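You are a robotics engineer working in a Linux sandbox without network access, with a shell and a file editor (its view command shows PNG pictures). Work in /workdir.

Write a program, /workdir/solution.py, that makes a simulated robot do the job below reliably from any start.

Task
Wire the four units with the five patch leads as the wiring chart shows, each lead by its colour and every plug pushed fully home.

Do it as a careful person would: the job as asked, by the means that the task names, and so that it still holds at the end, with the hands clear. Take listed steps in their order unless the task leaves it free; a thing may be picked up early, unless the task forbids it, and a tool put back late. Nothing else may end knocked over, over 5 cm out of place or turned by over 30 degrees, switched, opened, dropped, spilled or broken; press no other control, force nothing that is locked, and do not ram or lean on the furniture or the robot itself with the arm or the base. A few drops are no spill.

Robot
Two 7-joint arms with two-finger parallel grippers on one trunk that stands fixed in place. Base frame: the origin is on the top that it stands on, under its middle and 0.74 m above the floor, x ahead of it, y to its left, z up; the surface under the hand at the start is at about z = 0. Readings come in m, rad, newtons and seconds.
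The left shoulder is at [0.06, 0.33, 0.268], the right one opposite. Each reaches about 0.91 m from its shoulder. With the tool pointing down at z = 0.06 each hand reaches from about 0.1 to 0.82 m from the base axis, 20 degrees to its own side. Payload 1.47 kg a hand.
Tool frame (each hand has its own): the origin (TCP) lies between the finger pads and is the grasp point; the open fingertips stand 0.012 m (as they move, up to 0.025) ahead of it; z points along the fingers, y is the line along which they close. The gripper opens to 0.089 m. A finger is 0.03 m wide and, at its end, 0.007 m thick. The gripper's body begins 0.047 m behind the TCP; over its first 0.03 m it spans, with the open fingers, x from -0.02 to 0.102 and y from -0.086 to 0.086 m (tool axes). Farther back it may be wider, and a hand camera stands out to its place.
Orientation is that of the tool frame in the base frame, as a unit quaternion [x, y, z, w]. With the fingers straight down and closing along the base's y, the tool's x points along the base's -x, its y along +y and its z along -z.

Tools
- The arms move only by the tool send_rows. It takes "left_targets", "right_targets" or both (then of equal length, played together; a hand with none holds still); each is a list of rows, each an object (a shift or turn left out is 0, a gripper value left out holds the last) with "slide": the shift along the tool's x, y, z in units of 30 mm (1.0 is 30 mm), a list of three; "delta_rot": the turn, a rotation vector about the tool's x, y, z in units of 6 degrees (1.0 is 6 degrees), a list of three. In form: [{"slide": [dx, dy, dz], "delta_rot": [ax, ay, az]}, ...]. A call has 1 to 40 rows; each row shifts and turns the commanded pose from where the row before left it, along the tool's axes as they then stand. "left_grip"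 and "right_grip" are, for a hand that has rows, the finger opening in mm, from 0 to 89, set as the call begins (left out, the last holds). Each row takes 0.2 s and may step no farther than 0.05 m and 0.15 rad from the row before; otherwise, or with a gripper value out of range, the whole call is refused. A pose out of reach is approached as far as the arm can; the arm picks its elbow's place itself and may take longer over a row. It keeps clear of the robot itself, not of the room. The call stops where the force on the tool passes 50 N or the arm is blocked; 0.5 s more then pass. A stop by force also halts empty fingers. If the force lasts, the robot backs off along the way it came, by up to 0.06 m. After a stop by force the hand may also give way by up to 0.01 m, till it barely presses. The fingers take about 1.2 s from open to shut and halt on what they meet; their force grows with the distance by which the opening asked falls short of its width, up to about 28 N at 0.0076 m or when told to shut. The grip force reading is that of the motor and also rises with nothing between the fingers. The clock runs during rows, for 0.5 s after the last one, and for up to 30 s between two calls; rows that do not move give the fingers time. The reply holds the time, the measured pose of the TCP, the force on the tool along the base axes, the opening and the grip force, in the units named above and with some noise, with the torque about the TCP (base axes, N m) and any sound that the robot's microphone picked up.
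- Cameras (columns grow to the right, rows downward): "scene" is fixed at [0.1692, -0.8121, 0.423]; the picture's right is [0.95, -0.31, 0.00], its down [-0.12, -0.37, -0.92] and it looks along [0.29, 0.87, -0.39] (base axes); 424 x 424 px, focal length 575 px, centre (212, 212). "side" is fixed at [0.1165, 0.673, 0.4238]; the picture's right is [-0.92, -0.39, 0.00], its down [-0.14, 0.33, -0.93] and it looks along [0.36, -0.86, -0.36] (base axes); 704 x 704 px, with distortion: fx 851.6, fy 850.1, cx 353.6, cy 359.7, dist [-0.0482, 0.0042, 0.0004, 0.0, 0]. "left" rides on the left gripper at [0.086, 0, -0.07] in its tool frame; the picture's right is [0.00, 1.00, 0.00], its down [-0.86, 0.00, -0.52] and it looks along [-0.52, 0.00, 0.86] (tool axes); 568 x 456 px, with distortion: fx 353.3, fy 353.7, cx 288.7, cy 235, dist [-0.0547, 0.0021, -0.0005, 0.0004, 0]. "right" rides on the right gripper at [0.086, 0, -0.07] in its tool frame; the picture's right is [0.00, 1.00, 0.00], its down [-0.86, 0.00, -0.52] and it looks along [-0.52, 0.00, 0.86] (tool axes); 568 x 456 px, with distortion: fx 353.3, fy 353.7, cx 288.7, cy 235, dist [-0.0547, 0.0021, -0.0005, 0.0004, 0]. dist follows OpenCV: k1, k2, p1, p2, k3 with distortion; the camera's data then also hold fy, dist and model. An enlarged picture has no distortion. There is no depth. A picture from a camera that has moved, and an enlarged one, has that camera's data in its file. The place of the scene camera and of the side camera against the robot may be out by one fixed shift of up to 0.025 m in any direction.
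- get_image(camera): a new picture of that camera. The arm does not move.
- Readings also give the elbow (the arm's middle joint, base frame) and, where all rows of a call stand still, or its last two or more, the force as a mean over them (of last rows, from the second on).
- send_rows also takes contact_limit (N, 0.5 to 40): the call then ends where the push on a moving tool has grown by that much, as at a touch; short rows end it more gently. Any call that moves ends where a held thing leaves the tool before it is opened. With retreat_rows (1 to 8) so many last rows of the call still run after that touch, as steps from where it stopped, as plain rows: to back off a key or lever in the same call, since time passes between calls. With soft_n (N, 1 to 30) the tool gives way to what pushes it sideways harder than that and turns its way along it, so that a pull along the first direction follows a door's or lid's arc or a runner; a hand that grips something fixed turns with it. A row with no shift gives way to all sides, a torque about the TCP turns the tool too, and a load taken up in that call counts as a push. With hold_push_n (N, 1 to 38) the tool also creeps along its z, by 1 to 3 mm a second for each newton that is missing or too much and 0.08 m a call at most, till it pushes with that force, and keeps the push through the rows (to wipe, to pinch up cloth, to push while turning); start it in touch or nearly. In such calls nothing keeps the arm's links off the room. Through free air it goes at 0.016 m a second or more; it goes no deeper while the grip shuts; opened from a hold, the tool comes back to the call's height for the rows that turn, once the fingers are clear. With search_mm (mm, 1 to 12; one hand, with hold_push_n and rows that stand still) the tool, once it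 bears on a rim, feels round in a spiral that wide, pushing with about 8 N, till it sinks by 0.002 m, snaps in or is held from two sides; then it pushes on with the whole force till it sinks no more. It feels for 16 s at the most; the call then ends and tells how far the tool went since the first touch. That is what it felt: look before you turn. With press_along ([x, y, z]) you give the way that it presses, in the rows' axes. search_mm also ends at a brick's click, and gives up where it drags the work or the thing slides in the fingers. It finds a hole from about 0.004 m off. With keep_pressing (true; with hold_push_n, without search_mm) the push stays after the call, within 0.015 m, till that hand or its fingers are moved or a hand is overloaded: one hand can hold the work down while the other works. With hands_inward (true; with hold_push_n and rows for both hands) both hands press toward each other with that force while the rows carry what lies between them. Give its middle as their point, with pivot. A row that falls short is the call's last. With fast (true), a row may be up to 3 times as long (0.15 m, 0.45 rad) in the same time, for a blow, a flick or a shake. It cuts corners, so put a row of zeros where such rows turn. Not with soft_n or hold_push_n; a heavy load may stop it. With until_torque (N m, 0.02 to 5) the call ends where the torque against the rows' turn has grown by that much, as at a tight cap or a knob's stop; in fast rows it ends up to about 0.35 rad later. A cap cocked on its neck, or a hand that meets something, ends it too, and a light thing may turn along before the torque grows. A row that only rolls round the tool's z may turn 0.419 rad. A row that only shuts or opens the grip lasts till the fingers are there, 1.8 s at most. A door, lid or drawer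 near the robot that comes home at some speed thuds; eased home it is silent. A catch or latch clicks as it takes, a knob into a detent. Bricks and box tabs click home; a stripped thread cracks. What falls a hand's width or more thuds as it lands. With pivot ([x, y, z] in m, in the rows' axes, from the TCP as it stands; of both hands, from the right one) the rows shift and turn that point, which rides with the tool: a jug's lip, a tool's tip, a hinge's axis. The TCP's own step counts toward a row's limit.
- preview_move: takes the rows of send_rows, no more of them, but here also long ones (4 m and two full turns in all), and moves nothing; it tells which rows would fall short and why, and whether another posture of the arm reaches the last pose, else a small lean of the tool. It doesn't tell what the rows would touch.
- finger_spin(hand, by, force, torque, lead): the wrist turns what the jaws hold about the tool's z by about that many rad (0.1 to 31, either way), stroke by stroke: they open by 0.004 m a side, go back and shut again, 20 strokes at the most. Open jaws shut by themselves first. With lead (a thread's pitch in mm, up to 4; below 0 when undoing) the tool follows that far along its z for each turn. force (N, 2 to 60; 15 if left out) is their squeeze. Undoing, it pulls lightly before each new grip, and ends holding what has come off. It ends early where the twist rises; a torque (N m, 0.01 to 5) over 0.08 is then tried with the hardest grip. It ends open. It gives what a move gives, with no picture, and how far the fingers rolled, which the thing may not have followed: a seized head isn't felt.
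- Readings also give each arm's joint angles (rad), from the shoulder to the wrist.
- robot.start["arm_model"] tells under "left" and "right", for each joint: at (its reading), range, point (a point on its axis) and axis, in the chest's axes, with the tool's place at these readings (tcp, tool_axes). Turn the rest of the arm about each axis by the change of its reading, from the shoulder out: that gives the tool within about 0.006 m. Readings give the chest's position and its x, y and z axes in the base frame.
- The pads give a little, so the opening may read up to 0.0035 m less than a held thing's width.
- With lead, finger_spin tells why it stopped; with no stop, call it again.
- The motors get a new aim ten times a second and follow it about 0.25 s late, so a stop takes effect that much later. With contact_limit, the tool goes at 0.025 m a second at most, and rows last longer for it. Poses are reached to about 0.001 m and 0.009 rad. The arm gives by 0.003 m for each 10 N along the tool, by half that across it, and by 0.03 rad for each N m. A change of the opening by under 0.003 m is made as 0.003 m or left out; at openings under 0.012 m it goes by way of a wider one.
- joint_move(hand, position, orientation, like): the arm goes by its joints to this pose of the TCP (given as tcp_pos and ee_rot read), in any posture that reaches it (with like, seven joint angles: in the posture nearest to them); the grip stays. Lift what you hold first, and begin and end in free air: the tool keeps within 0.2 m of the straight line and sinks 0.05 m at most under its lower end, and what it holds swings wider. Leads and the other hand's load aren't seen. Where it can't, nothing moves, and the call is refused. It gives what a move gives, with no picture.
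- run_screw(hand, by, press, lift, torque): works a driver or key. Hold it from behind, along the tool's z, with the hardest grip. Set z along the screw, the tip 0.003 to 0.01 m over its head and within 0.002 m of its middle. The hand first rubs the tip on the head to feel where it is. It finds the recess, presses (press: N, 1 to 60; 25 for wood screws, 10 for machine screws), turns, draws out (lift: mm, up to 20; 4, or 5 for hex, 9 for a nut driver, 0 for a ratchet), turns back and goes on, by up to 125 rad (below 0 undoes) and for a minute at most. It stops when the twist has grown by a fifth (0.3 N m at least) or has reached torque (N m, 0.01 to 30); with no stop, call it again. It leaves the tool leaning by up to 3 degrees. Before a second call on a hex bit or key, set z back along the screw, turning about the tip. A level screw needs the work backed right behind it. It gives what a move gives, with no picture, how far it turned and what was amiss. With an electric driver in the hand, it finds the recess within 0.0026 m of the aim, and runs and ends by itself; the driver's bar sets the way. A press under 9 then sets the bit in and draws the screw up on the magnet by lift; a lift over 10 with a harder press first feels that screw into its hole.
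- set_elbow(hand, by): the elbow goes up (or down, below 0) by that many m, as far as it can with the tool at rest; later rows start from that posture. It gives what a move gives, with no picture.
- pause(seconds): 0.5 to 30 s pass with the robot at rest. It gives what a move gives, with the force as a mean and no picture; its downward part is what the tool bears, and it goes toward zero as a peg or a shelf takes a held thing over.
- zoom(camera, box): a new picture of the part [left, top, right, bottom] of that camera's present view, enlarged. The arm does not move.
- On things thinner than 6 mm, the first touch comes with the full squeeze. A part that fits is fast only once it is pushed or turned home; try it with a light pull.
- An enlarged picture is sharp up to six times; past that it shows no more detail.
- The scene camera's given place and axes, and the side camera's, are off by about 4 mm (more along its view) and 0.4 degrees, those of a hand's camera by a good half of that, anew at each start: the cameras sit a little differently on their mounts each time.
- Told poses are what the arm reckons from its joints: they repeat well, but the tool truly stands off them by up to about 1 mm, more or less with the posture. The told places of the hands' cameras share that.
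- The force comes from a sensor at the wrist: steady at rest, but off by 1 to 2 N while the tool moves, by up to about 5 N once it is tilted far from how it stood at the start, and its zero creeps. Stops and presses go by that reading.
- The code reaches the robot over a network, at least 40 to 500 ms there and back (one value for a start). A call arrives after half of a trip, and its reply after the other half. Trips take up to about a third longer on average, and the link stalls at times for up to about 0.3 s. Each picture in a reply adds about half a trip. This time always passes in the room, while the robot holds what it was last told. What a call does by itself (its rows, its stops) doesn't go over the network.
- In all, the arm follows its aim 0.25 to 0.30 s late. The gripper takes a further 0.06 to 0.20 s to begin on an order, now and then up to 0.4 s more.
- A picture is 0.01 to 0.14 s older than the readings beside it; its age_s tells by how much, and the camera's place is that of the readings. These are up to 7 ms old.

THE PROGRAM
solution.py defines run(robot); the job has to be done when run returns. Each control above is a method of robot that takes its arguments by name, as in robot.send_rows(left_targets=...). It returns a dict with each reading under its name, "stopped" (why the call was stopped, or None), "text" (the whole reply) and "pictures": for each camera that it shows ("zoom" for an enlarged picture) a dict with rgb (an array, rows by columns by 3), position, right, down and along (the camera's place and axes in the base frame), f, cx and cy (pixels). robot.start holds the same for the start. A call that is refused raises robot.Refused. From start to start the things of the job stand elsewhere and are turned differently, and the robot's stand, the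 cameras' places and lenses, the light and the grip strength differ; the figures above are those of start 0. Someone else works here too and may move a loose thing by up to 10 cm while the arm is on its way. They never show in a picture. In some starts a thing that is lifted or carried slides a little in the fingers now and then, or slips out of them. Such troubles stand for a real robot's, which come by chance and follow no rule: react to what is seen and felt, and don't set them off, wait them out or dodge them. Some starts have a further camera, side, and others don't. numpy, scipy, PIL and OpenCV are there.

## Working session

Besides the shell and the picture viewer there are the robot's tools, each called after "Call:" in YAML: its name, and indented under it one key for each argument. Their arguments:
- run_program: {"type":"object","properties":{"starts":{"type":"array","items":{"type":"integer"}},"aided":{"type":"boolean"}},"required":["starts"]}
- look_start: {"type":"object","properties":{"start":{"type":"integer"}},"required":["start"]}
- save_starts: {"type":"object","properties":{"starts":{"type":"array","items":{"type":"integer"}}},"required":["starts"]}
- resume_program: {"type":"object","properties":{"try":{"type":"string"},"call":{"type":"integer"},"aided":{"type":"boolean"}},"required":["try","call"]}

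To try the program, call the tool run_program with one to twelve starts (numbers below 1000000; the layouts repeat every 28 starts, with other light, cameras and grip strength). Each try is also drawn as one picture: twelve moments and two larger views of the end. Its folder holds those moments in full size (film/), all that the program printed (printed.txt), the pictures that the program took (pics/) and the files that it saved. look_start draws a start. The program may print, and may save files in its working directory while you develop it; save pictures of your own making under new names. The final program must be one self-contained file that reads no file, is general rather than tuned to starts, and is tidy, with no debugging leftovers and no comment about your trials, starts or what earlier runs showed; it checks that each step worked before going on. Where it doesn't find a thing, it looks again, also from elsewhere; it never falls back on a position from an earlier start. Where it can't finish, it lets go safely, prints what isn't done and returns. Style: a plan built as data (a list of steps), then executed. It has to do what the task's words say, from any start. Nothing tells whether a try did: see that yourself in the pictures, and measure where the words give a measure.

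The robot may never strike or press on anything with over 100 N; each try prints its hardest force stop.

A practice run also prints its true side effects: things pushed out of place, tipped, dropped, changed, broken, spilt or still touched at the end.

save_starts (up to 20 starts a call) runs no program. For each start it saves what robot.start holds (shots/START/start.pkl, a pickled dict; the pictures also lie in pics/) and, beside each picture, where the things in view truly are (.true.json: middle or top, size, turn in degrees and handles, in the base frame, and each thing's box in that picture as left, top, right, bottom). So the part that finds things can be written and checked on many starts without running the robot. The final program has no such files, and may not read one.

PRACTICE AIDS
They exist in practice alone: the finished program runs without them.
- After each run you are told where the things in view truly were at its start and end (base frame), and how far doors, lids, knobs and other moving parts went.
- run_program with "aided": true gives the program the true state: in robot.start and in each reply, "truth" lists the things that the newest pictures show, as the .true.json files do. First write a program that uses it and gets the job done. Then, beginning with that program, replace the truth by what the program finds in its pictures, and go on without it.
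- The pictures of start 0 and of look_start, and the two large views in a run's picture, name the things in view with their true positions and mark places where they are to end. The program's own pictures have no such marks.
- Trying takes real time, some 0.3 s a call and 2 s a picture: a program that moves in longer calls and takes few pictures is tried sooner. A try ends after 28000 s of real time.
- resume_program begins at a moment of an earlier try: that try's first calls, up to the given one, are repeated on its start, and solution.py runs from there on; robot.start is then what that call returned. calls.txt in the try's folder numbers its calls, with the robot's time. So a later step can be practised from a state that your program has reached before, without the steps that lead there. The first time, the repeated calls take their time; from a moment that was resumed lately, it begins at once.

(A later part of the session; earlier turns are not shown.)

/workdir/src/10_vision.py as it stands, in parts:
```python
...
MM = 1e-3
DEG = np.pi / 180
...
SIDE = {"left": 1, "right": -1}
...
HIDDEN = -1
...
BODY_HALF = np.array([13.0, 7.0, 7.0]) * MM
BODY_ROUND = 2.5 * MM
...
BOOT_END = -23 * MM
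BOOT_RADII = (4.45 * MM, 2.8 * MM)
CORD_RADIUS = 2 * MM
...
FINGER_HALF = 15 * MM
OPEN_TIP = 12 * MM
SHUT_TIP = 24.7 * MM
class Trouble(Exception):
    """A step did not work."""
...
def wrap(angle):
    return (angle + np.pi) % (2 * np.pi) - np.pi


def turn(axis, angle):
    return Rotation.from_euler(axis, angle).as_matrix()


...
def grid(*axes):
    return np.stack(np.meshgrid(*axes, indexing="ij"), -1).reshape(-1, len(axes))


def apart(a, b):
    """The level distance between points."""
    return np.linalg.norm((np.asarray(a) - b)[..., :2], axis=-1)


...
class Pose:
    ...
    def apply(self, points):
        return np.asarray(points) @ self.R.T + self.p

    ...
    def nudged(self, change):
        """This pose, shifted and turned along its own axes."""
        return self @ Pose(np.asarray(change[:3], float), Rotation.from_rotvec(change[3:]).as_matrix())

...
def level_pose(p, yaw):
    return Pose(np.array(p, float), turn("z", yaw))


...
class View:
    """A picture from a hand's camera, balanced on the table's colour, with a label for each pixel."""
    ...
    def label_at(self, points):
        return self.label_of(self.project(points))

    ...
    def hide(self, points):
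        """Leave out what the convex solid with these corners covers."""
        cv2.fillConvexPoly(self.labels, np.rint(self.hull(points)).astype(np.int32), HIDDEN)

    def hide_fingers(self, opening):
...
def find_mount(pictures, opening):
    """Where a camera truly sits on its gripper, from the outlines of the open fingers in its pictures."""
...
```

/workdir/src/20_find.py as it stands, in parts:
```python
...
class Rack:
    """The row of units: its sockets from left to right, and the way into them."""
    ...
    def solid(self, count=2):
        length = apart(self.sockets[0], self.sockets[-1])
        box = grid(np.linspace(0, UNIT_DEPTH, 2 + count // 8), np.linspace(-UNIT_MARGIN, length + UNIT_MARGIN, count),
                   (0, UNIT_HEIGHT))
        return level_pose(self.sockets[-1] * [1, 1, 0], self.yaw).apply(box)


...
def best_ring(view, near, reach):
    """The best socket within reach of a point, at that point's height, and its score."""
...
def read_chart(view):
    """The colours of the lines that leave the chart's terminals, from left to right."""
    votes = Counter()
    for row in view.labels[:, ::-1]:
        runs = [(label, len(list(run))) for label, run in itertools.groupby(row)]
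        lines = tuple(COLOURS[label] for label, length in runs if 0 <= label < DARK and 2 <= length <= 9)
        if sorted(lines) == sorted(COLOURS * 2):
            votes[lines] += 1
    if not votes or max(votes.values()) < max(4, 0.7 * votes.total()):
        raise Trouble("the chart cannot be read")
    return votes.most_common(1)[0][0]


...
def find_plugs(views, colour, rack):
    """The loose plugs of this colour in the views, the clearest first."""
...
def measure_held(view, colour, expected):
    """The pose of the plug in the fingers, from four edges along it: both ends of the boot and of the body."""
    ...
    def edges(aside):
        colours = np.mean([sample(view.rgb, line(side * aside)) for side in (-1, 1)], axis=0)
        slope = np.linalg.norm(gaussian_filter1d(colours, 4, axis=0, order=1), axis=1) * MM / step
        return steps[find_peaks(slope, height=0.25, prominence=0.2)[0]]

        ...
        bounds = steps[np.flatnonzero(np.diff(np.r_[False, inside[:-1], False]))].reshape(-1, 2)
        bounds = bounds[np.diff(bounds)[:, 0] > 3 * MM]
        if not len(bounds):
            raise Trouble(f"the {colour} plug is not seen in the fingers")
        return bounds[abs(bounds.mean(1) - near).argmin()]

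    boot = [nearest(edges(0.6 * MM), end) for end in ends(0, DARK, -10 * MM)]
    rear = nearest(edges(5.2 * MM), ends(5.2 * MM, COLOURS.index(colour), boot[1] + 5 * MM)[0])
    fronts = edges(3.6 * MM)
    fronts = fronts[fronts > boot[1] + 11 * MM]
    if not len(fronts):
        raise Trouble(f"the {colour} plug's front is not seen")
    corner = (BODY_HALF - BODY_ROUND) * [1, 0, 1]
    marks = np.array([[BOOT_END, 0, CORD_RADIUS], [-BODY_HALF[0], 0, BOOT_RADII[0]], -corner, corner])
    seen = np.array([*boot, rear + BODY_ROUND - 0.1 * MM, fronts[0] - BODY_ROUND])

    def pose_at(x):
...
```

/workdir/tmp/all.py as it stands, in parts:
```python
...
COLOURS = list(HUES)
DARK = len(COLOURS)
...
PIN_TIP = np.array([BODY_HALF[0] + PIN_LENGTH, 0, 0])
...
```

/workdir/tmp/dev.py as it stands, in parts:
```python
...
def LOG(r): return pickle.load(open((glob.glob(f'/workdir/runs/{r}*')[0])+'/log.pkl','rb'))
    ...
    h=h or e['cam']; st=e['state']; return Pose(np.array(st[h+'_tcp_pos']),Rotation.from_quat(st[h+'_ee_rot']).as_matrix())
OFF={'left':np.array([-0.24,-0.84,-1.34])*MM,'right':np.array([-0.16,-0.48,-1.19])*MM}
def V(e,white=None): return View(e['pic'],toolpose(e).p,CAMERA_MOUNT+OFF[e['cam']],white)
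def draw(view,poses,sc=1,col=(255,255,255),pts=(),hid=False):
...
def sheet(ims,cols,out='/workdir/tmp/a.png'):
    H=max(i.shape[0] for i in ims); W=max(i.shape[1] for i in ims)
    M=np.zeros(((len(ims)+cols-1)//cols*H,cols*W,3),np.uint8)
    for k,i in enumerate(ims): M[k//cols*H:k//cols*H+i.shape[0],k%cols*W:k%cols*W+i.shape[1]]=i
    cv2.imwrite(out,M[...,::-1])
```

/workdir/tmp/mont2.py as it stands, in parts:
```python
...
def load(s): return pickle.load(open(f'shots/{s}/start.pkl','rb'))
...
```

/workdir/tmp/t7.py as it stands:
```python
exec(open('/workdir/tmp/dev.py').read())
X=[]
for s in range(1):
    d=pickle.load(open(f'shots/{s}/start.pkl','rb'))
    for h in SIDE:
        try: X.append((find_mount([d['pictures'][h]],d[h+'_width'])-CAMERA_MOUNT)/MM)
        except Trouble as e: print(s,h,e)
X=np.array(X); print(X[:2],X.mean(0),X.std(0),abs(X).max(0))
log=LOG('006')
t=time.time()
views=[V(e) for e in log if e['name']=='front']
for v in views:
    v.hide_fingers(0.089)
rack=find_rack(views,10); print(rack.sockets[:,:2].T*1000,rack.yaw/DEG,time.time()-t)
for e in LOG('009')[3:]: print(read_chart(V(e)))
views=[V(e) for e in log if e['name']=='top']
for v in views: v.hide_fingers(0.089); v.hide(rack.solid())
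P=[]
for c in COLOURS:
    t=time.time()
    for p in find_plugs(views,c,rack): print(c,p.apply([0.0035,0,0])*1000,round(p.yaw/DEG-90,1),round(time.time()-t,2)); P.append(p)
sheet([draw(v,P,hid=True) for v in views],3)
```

```bash
cd /workdir && sed -i '/print(\[(np.round(p\[:2\]/d; /print(sockets.T\*1000)/d' src/20_find.py && cat > tmp/t8.py <<'E'
exec(open('/workdir/tmp/dev.py').read())
for e in LOG('009')[3:]:
    view=V(e); votes = Counter()
    for r,row in enumerate(view.labels[:, ::-1]):
        runs = [(label, len(list(run))) for label, run in itertools.groupby(row)]
        lines = tuple((COLOURS[label][0],length) for label, length in runs if 0 <= label < DARK)
        if 8<=len(lines)<=11 and r>250: print(r,' '.join(f'{a}{b}' for a,b in lines))
    print()
ims=[]
for run,items in (('008',((8,'orange'),(9,'orange'),(10,'orange'),(12,'orange'),(13,'orange'),(14,'orange'))),('007',((4,'red'),(5,'red'),(18,'orange'),(19,'orange'),(25,'orange'),(26,'orange'),(60,'yellow'),(61,'yellow')))):
  log=LOG(run)
  for i,col in items:
    e=log[i]; white=V([x for x in log[:i] if x['cam']==e['cam'] and x['pic']['rgb'].shape[0]==456 and x['pic']['f']<400][-1]).white
    v=V(e,white)
    g=v.tool@Pose(np.array([-0.004,0,0.0205 if run=='008' else 0.0225]),turn('y',np.pi))
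    print(run,i,e['name'],'tcp',v.tool.p*1000,end=' ')
    try: P=measure_held(v,col,g)
    except Trouble as t: print(t); P=g
    pts=[]
    if e['name']=='pre':
        p,s=best_ring(v,np.array([0.46,v.tool.p[1],0.036]),0.007); pts=[p]
        q=v.p+(p-v.p)*(0.4597-v.p[0])/(p[0]-v.p[0]); print('   ring',p*1000,round(s,2),'on face',q*1000,'tip',P.apply(PIN_TIP)*1000)
    if e['name']=='in': print('   front',P.apply([0.013,0,0])*1000)
    ims.append(draw(v,[P],pts=pts)[:453,130:440])
sheet(ims,7)
E
python3 tmp/t8.py
```

```text
251 o51 g27 y4 g41 b4 r3 y3 b3 r3
252 o5 o6 g4 y4 g4 b4 r3 y3 b3 r3
253 o4 o4 g3 y4 g3 b3 r3 y3 b3 r2
254 o4 o3 g3 y4 g3 b3 r3 y3 b3 r3
255 o3 o3 g2 y4 g3 b3 r3 y4 b4 r3
256 o3 o4 g2 y4 g3 b3 r3 y4 b3 r3
257 o3 o4 g2 y3 g3 b3 r2 y4 b3 r3
258 o4 o4 g2 y3 g3 b3 r2 y3 b3 r2
259 o4 o4 g2 y3 g3 b3 r2 y3 b3 r3
260 o4 o4 g2 y3 g3 b3 r2 y3 b3 r3
261 o3 o3 g3 y3 g3 b3 r3 y3 b3 r3
262 o3 o3 g3 y3 g3 b3 r3 y3 b3 r3
263 o3 o3 g3 y3 g3 b3 r3 y3 b3 r3
264 o4 o4 g3 y3 g3 b3 r3 y4 b3 r3
265 o4 o4 g3 y3 g3 b3 r3 y4 b3 r3
266 o4 o4 g2 y3 g3 b3 r3 y4 b3 r3
267 o4 o4 g2 y3 g3 b3 r3 y3 b3 r3
284 r9 o6 o5 r4 r11 g8 g9 g2 g3 g2 g3
285 r8 o17 r2 o3 r10 g8 g8 g3
292 r7 o10 r5 o3 r9 g8 g8 g3
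293 o2 o6 r21 g8 g10 g11 g20 g2 g2 g3

272 o42 g5 y3 g2 b3 r2 y3 b3 r2
273 o19 o21 g3 y3 g3 b3 r2 y3 b3 r2
274 o3 o3 g2 y3 g2 b3 r2 y3 b2 r2
275 o3 o4 g1 y3 g1 b3 r2 y3 b2 r2
276 o3 o3 g1 y3 g1 b3 r2 y3 b2 r2
277 o3 o3 g1 y3 g1 b3 r2 y3 b2 r2
278 o2 o3 g1 y3 g1 b3 r2 y2 b2 r2
279 o2 o3 g1 y3 g1 b3 r2 y2 b2 r3
280 o2 o3 g1 y3 g1 b3 r2 y2 b2 r2
281 o2 o3 g1 y3 g1 b3 r3 y2 b3 r2
282 o3 o3 g1 y2 g1 b3 r3 y2 b3 r2
283 o3 o3 g2 y2 g1 b3 r3 y2 b3 r2
284 o3 o3 g2 y2 g1 b3 r3 y3 b2 r2
285 o3 o2 g2 y2 g1 b3 r3 y3 b2 r2
286 o3 o2 g2 y2 g1 b3 r3 y3 b2 r2
287 r11 o3 o3 g2 y2 g1 b3 r2 y3 b2 r3
288 r14 o2 r13 o2 y2 g1 b2 r2 y2 b2 r2
289 r14 o2 r14 g7 g14 b1 g15 g7
297 r16 r15 y2 g9 g2 g15 b4 g15 g8
300 r9 r4 r16 g8 g4 g20 g12 g3 g1 g1 g4
301 r7 o5 o4 r3 r9 g7 g7 g2 g1 g1 g2
303 r4 o20 r8 y1 y1 y1 g7 y1 g5 g1
306 r4 o10 o8 r7 y1 g7 y2 g5 y1 y1
307 r5 o7 r2 o6 r7 g7 y1 g5 g1

008 8 shut tcp [395.8  55.4  27.1] [-17.65  -7.15 -11.2   10.05] [-0.03  0.07 -0.05  0.03] [-0.16 -0.18  0.18]
008 9 pre tcp [420.1  63.8  55.9] [-17.5   -7.15 -11.    10.1 ] [-0.07  0.15 -0.12  0.06] [ 0.19 -0.4  -0.04]
   ring [459.   64.3  36. ] 0.38 on face [459.7   64.31  35.49] tip [451.25  63.68  34.97]
008 10 in tcp [444.8  64.   55.9] [-18.3   -7.7  -11.45  10.05] [-0.05  0.09 -0.05  0.02] [-0.34 -0.21 -1.39]
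   front [460.93  64.07  35.09]
008 12 shut tcp [411.8 120.7  27.2] [-17.3   -6.8  -10.85  10.3 ] [-0.01  0.05 -0.07  0.04] [ 0.25 -0.18  0.13]
008 13 pre tcp [420.  108.9  55.6] [-17.3   -6.8  -10.7   10.35] [ 0.    0.06 -0.14  0.09] [ 0.49 -0.31 -0.26]
   ring [458.6 108.3  36. ] 0.35 on face [459.7 108.3  35.2] tip [451.6  108.87  35.09]
008 14 in tcp [443.7 108.3  56.1] [-17.75  -7.3  -11.    10.25] [-0.06  0.14 -0.11  0.06] [ 0.24 -0.36 -1.08]
   front [460.51 108.33  35.13]
007 4 shut tcp [401.2 -49.   29.6] [-17.8   -7.3  -11.25   9.85] [-0.01  0.07 -0.14  0.09] [-0.2  -0.35  0.72]
007 5 pre tcp [ 419.2 -131.3   58.3] the red plug is not seen in the fingers
   ring [ 457.5 -131.4   36. ] 0.37 on face [ 459.7  -131.39   34.34] tip [ 450.19 -131.29   35.78]
007 18 shut tcp [409.6 119.8  29.6] [-15.8   -5.5   -9.45   9.5 ] [ 0.32  0.01 -0.84  0.56] [ 1.66 -1.36  4.71]
the orange plug lies oddly in the fingers
007 19 pre tcp [419.3 173.3  58.7] [-15.95  -5.55  -9.3   11.45] [ 0.03  0.06 -0.22  0.14] [ 2.21 -0.34 -0.4 ]
   ring [459.1 178.5  36. ] 0.56 on face [459.7  178.53  35.55] tip [452.44 173.32  35.94]
007 25 shut tcp [397.6  58.8  29.3] [-16.55  -6.15 -10.15   8.85] [ 0.34 -0.01 -0.85  0.58] [ 0.78 -1.41  5.09]
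the orange plug lies oddly in the fingers
007 26 pre tcp [419.6 107.3  58. ] [-16.6   -6.15  -9.95  10.95] [ 0.02  0.06 -0.19  0.12] [ 1.41 -0.33 -0.17]
   ring [459.1 108.3  36. ] 0.5 on face [459.7  108.31  35.55] tip [451.97 107.28  35.19]
007 60 shut tcp [345.9 135.4  29.3] [-16.05  -5.75  -9.6   11.2 ] [-0.01  0.1  -0.18  0.1 ] [ 1.83 -0.33  0.24]
007 61 pre tcp [418.7  21.4  58.1] [-16.    -5.75  -9.55  11.35] [-0.05  0.13 -0.14  0.07] [ 1.94 -0.29 -0.11]
   ring [459.3  20.1  36. ] 0.43 on face [459.7  20.1  35.7] tip [451.59  21.41  35.3 ]
```

View /workdir/tmp/a.png

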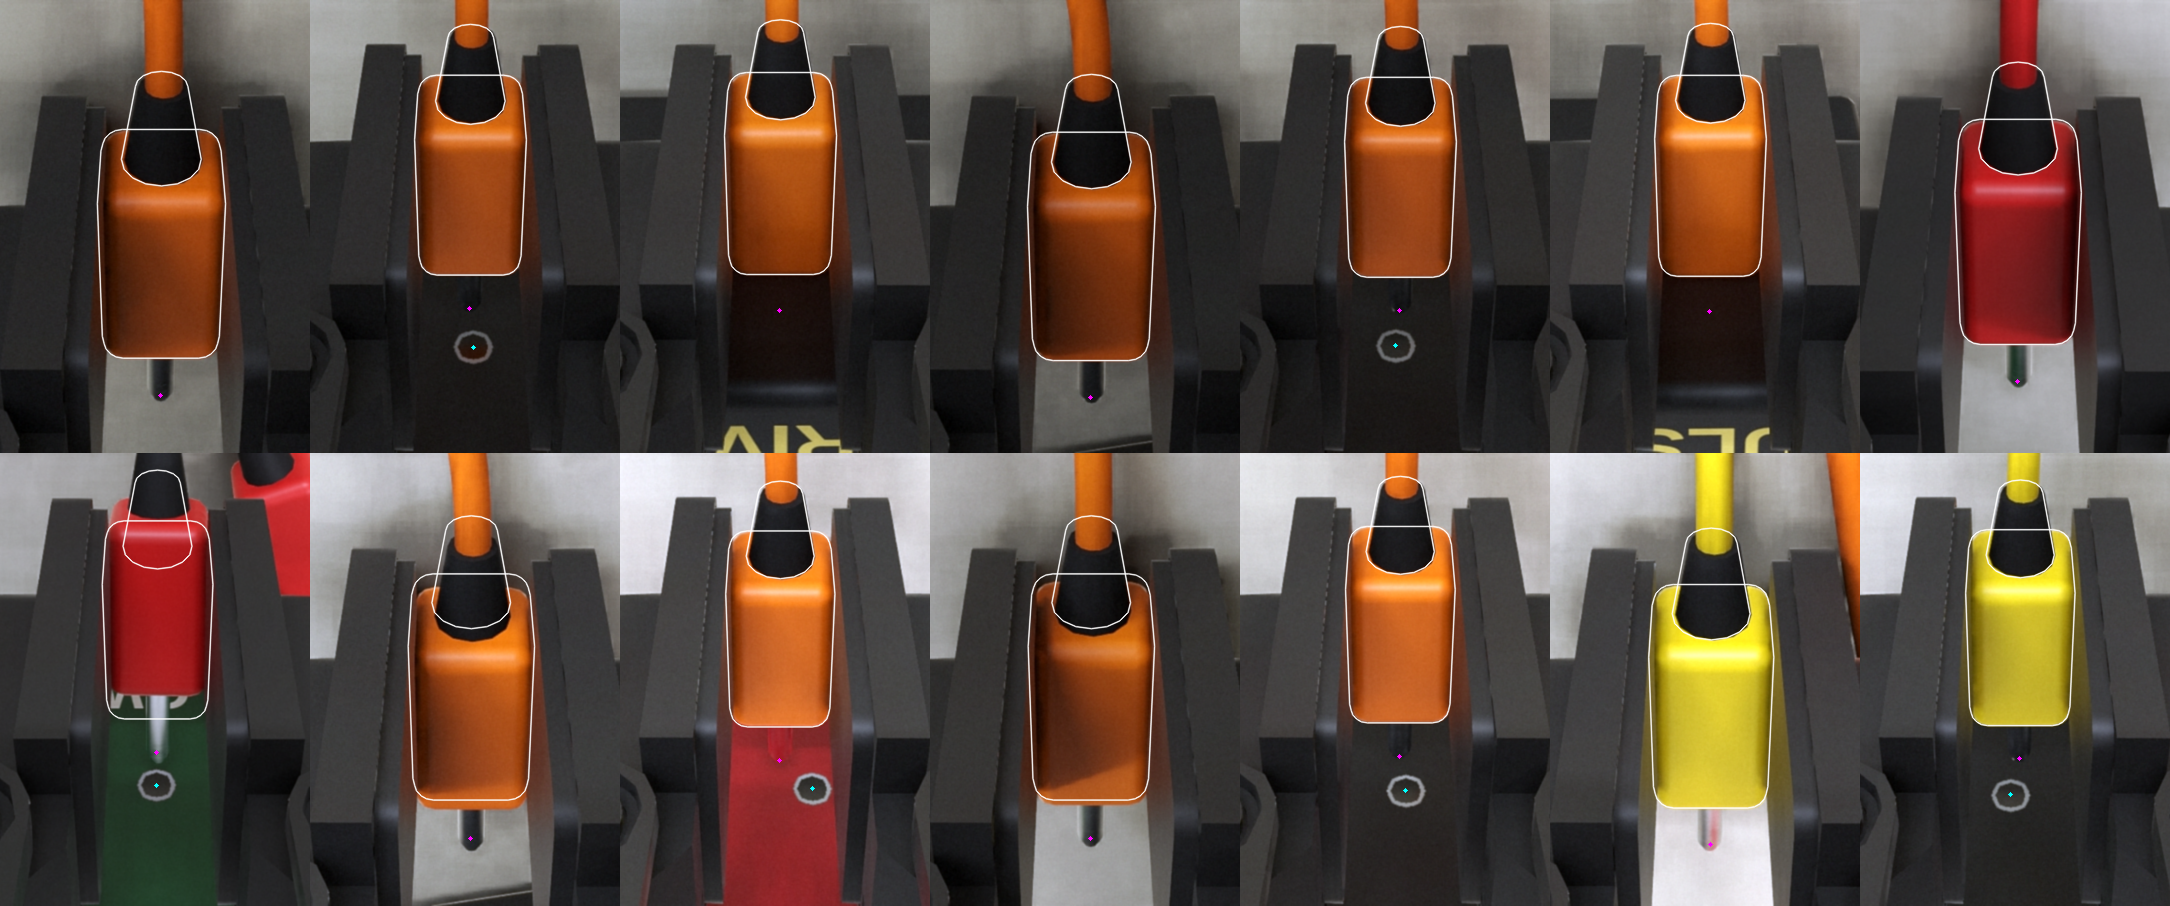

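```bash
cd /workdir && python3 - <<'E'
s=open('src/20_find.py').read()
a=s.index('    fronts = edges(3.6 * MM)'); b=len(s)
new='''    fronts = [edge for edge in edges(3.6 * MM) if edge > boot[1] + 10 * MM]
    corner = (BODY_HALF - BODY_ROUND) * [1, 0, 1]
    marks = np.array([[BOOT_END, 0, CORD_RADIUS], [-BODY_HALF[0], 0, BOOT_RADII[0]], -corner, corner])

    def pose_at(x):
        return expected.nudged([x[0] * MM, 0, x[1] * MM, 0, x[2] * DEG, 0])

    def residuals(x, front):
        rays = pose_at(x).apply(marks) - view.p
        seen = [*boot, rear + BODY_ROUND - 0.1 * MM, front - BODY_ROUND]
        misses = rays @ onward / (rays @ ray) * np.linalg.norm(expected.p - view.p) - seen
        return np.r_[misses / (0.15 * MM), x / [2.5, 0.6, 6]]

    fits = [least_squares(residuals, np.zeros(3), args=[front]) for front in fronts]
    fit = min(fits, key=lambda each: each.cost, default=None)
    if fit is None or abs(fit.fun[:4]).max() > 5:
        raise Trouble(f"the {colour} plug lies oddly in the fingers")
    return pose_at(fit.x)

'''
s=s[:a]+new
s=s.replace("0 <= label < DARK and 2 <= length <= 9","0 <= label < DARK and length <= 9")
open('src/20_find.py','w').write(s)
s=open('src/10_vision.py').read()
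s=s.replace("OPEN_TIP = 12 * MM","OPEN_TIP = 11.3 * MM")
open('src/10_vision.py','w').write(s)
s=open('tmp/dev.py').read()
s=s.replace("[-0.24,-0.84,-1.34]","[-0.24,-0.84,-2.04]").replace("[-0.16,-0.48,-1.19]","[-0.16,-0.48,-1.89]")
open('tmp/dev.py','w').write(s)
E
python3 tmp/t7.py; cat > tmp/t9.py <<'E'
exec(open('/workdir/tmp/dev.py').read())
import json
bad=[];E=[]
for s in range(28):
    d=pickle.load(open(f'shots/{s}/start.pkl','rb'))
    T={}
    for f in glob.glob(f'shots/{s}/pics/*.true.json'):
        x=json.load(open(f)); x=x if isinstance(x,list) else x.get('things',x)
        for t in x: T[(t['name'],tuple(t.get('centre',[])))]=t
    ch=[t for t in T.values() if t['name']=='wiring chart']
    views=[View(d['pictures'][h],d[h+'_tcp_pos'],find_mount([d['pictures'][h]],d[h+'_width'])) for h in SIDE]
    # face from rings is not available here: use the chart, or a guess
    c=np.array(ch[0]['centre']) if ch else np.array([0.647,-0.1 if s==25 else -0.05,0])
    rack=Rack(np.array([[c[0]-0.1875,c[1]+0.228,0.036],[c[0]-0.1875,c[1]-0.233,0.036]]),0.0)
    for v in views: v.hide_fingers(0.089); v.hide(rack.solid())
    t0=time.time(); P=[]; msg=[]
    for col in COLOURS:
        tr=[t for t in T.values() if t['name']==col+' patch plug']
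        found=find_plugs(views,col,rack); P+=found
        for p in found:
            dd=[apart(p.apply([0.0035,0,0]),t['centre']) for t in tr]; k=int(np.argmin(dd))
            ey=wrap(p.yaw-(tr[k]['yaw']+90)*DEG)/DEG
            if dd[k]>0.005 or abs(ey)>6: msg.append(f'FALSE {col} {p.p[:2]*1000} {dd[k]*1000:.0f} {ey:.0f}')
            else: E.append([*(p.apply([0.0035,0,0])-tr[k]['centre'])*1000,ey])
        for t in tr:
            vis=max((v.label_at(level_pose(t['centre'],(t['yaw']+90)*DEG).apply(grid((-.028,0,.015),(-.007,.007),[0])))!=HIDDEN).mean() for v in views)
            if vis>0.99 and not any(apart(p.p,t['centre'])<0.01 for p in found): msg.append(f'MISS {col} {t["centre"]}')
    print(s,len(P),round(time.time()-t0,1),msg)
    if msg: bad+=[draw(v,P,hid=True) for v in views]
E=np.array(E); print(E.mean(0),E.std(0),abs(E).max(0))
if bad: sheet(bad[:12],4)
E
python3 tmp/t9.py
```

```text
[[-0.27 -0.82 -2.  ]
 [-0.17 -0.49 -1.89]] [-0.22 -0.65 -1.94] [0.05 0.17 0.06] [0.27 0.82 2.  ]
[[ 459.2   459.34  459.43  459.52  459.64  459.73  459.82  459.95  460.04  460.13]
 [ 177.96  108.42   64.39   20.49  -43.54  -87.53 -131.59 -195.72 -239.88 -283.87]] 0.11479348849762001 0.21120643615722656
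('orange', 'orange', 'green', 'yellow', 'green', 'blue', 'red', 'yellow', 'blue', 'red')
('orange', 'orange', 'green', 'yellow', 'green', 'blue', 'red', 'yellow', 'blue', 'red')
red [406.72 -44.65   7.23] -67.7 0.2
red [ 433.01 -105.84    3.98] -67.5 0.2
orange [401.33  55.46   6.64] -104.6 0.13
orange [416.79 119.4    6.42] -105.0 0.13
yellow [354.26 135.63   7.15] -84.6 0.11
yellow [349.61 201.27   6.7 ] -84.9 0.11
green [ 365.85 -123.13    6.09] -123.2 0.13
green [ 331.34 -178.54    5.34] -121.8 0.13
blue [ 388.96 -325.89    6.88] -77.3 0.11
blue [ 372.35 -261.55    3.36] -76.9 0.11
0 10 0.4 ['FALSE green [ 324.59 -175.57] 6 3']
1 7 0.3 []
2 10 0.4 []
3 8 0.3 []
4 10 0.5 []
5 10 0.5 []
6 10 0.5 []
7 10 0.5 []
8 10 0.4 []
9 10 0.4 ['FALSE green [280.42 -38.83] 8 -179', 'FALSE green [ 284.06 -104.11] 9 -180']
10 9 0.4 ['FALSE yellow [336.76  72.87] 6 179']
11 8 0.4 ['FALSE red [323.3    2.14] 8 -180']
12 10 0.5 []
13 9 0.6 []
14 8 0.4 []
15 10 0.6 ['FALSE green [ 262.17 -122.11] 10 -179']
16 10 0.6 []
17 10 0.6 []
18 9 0.5 ['FALSE green [ 271.22 -101.55] 6 180']
19 10 0.5 []
20 8 0.5 ['FALSE yellow [353.87 212.1 ] 8 180']
21 10 0.5 []
22 10 0.6 []
23 10 0.4 ['FALSE yellow [493.51 254.93] 1 6']
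24 10 0.5 []
25 10 0.5 []
26 10 0.5 []
27 10 0.6 []
[ 0.27 -0.31 -0.21 -0.  ] [1.3  0.98 1.44 1.1 ] [4.43 3.08 5.73 5.8 ]
```

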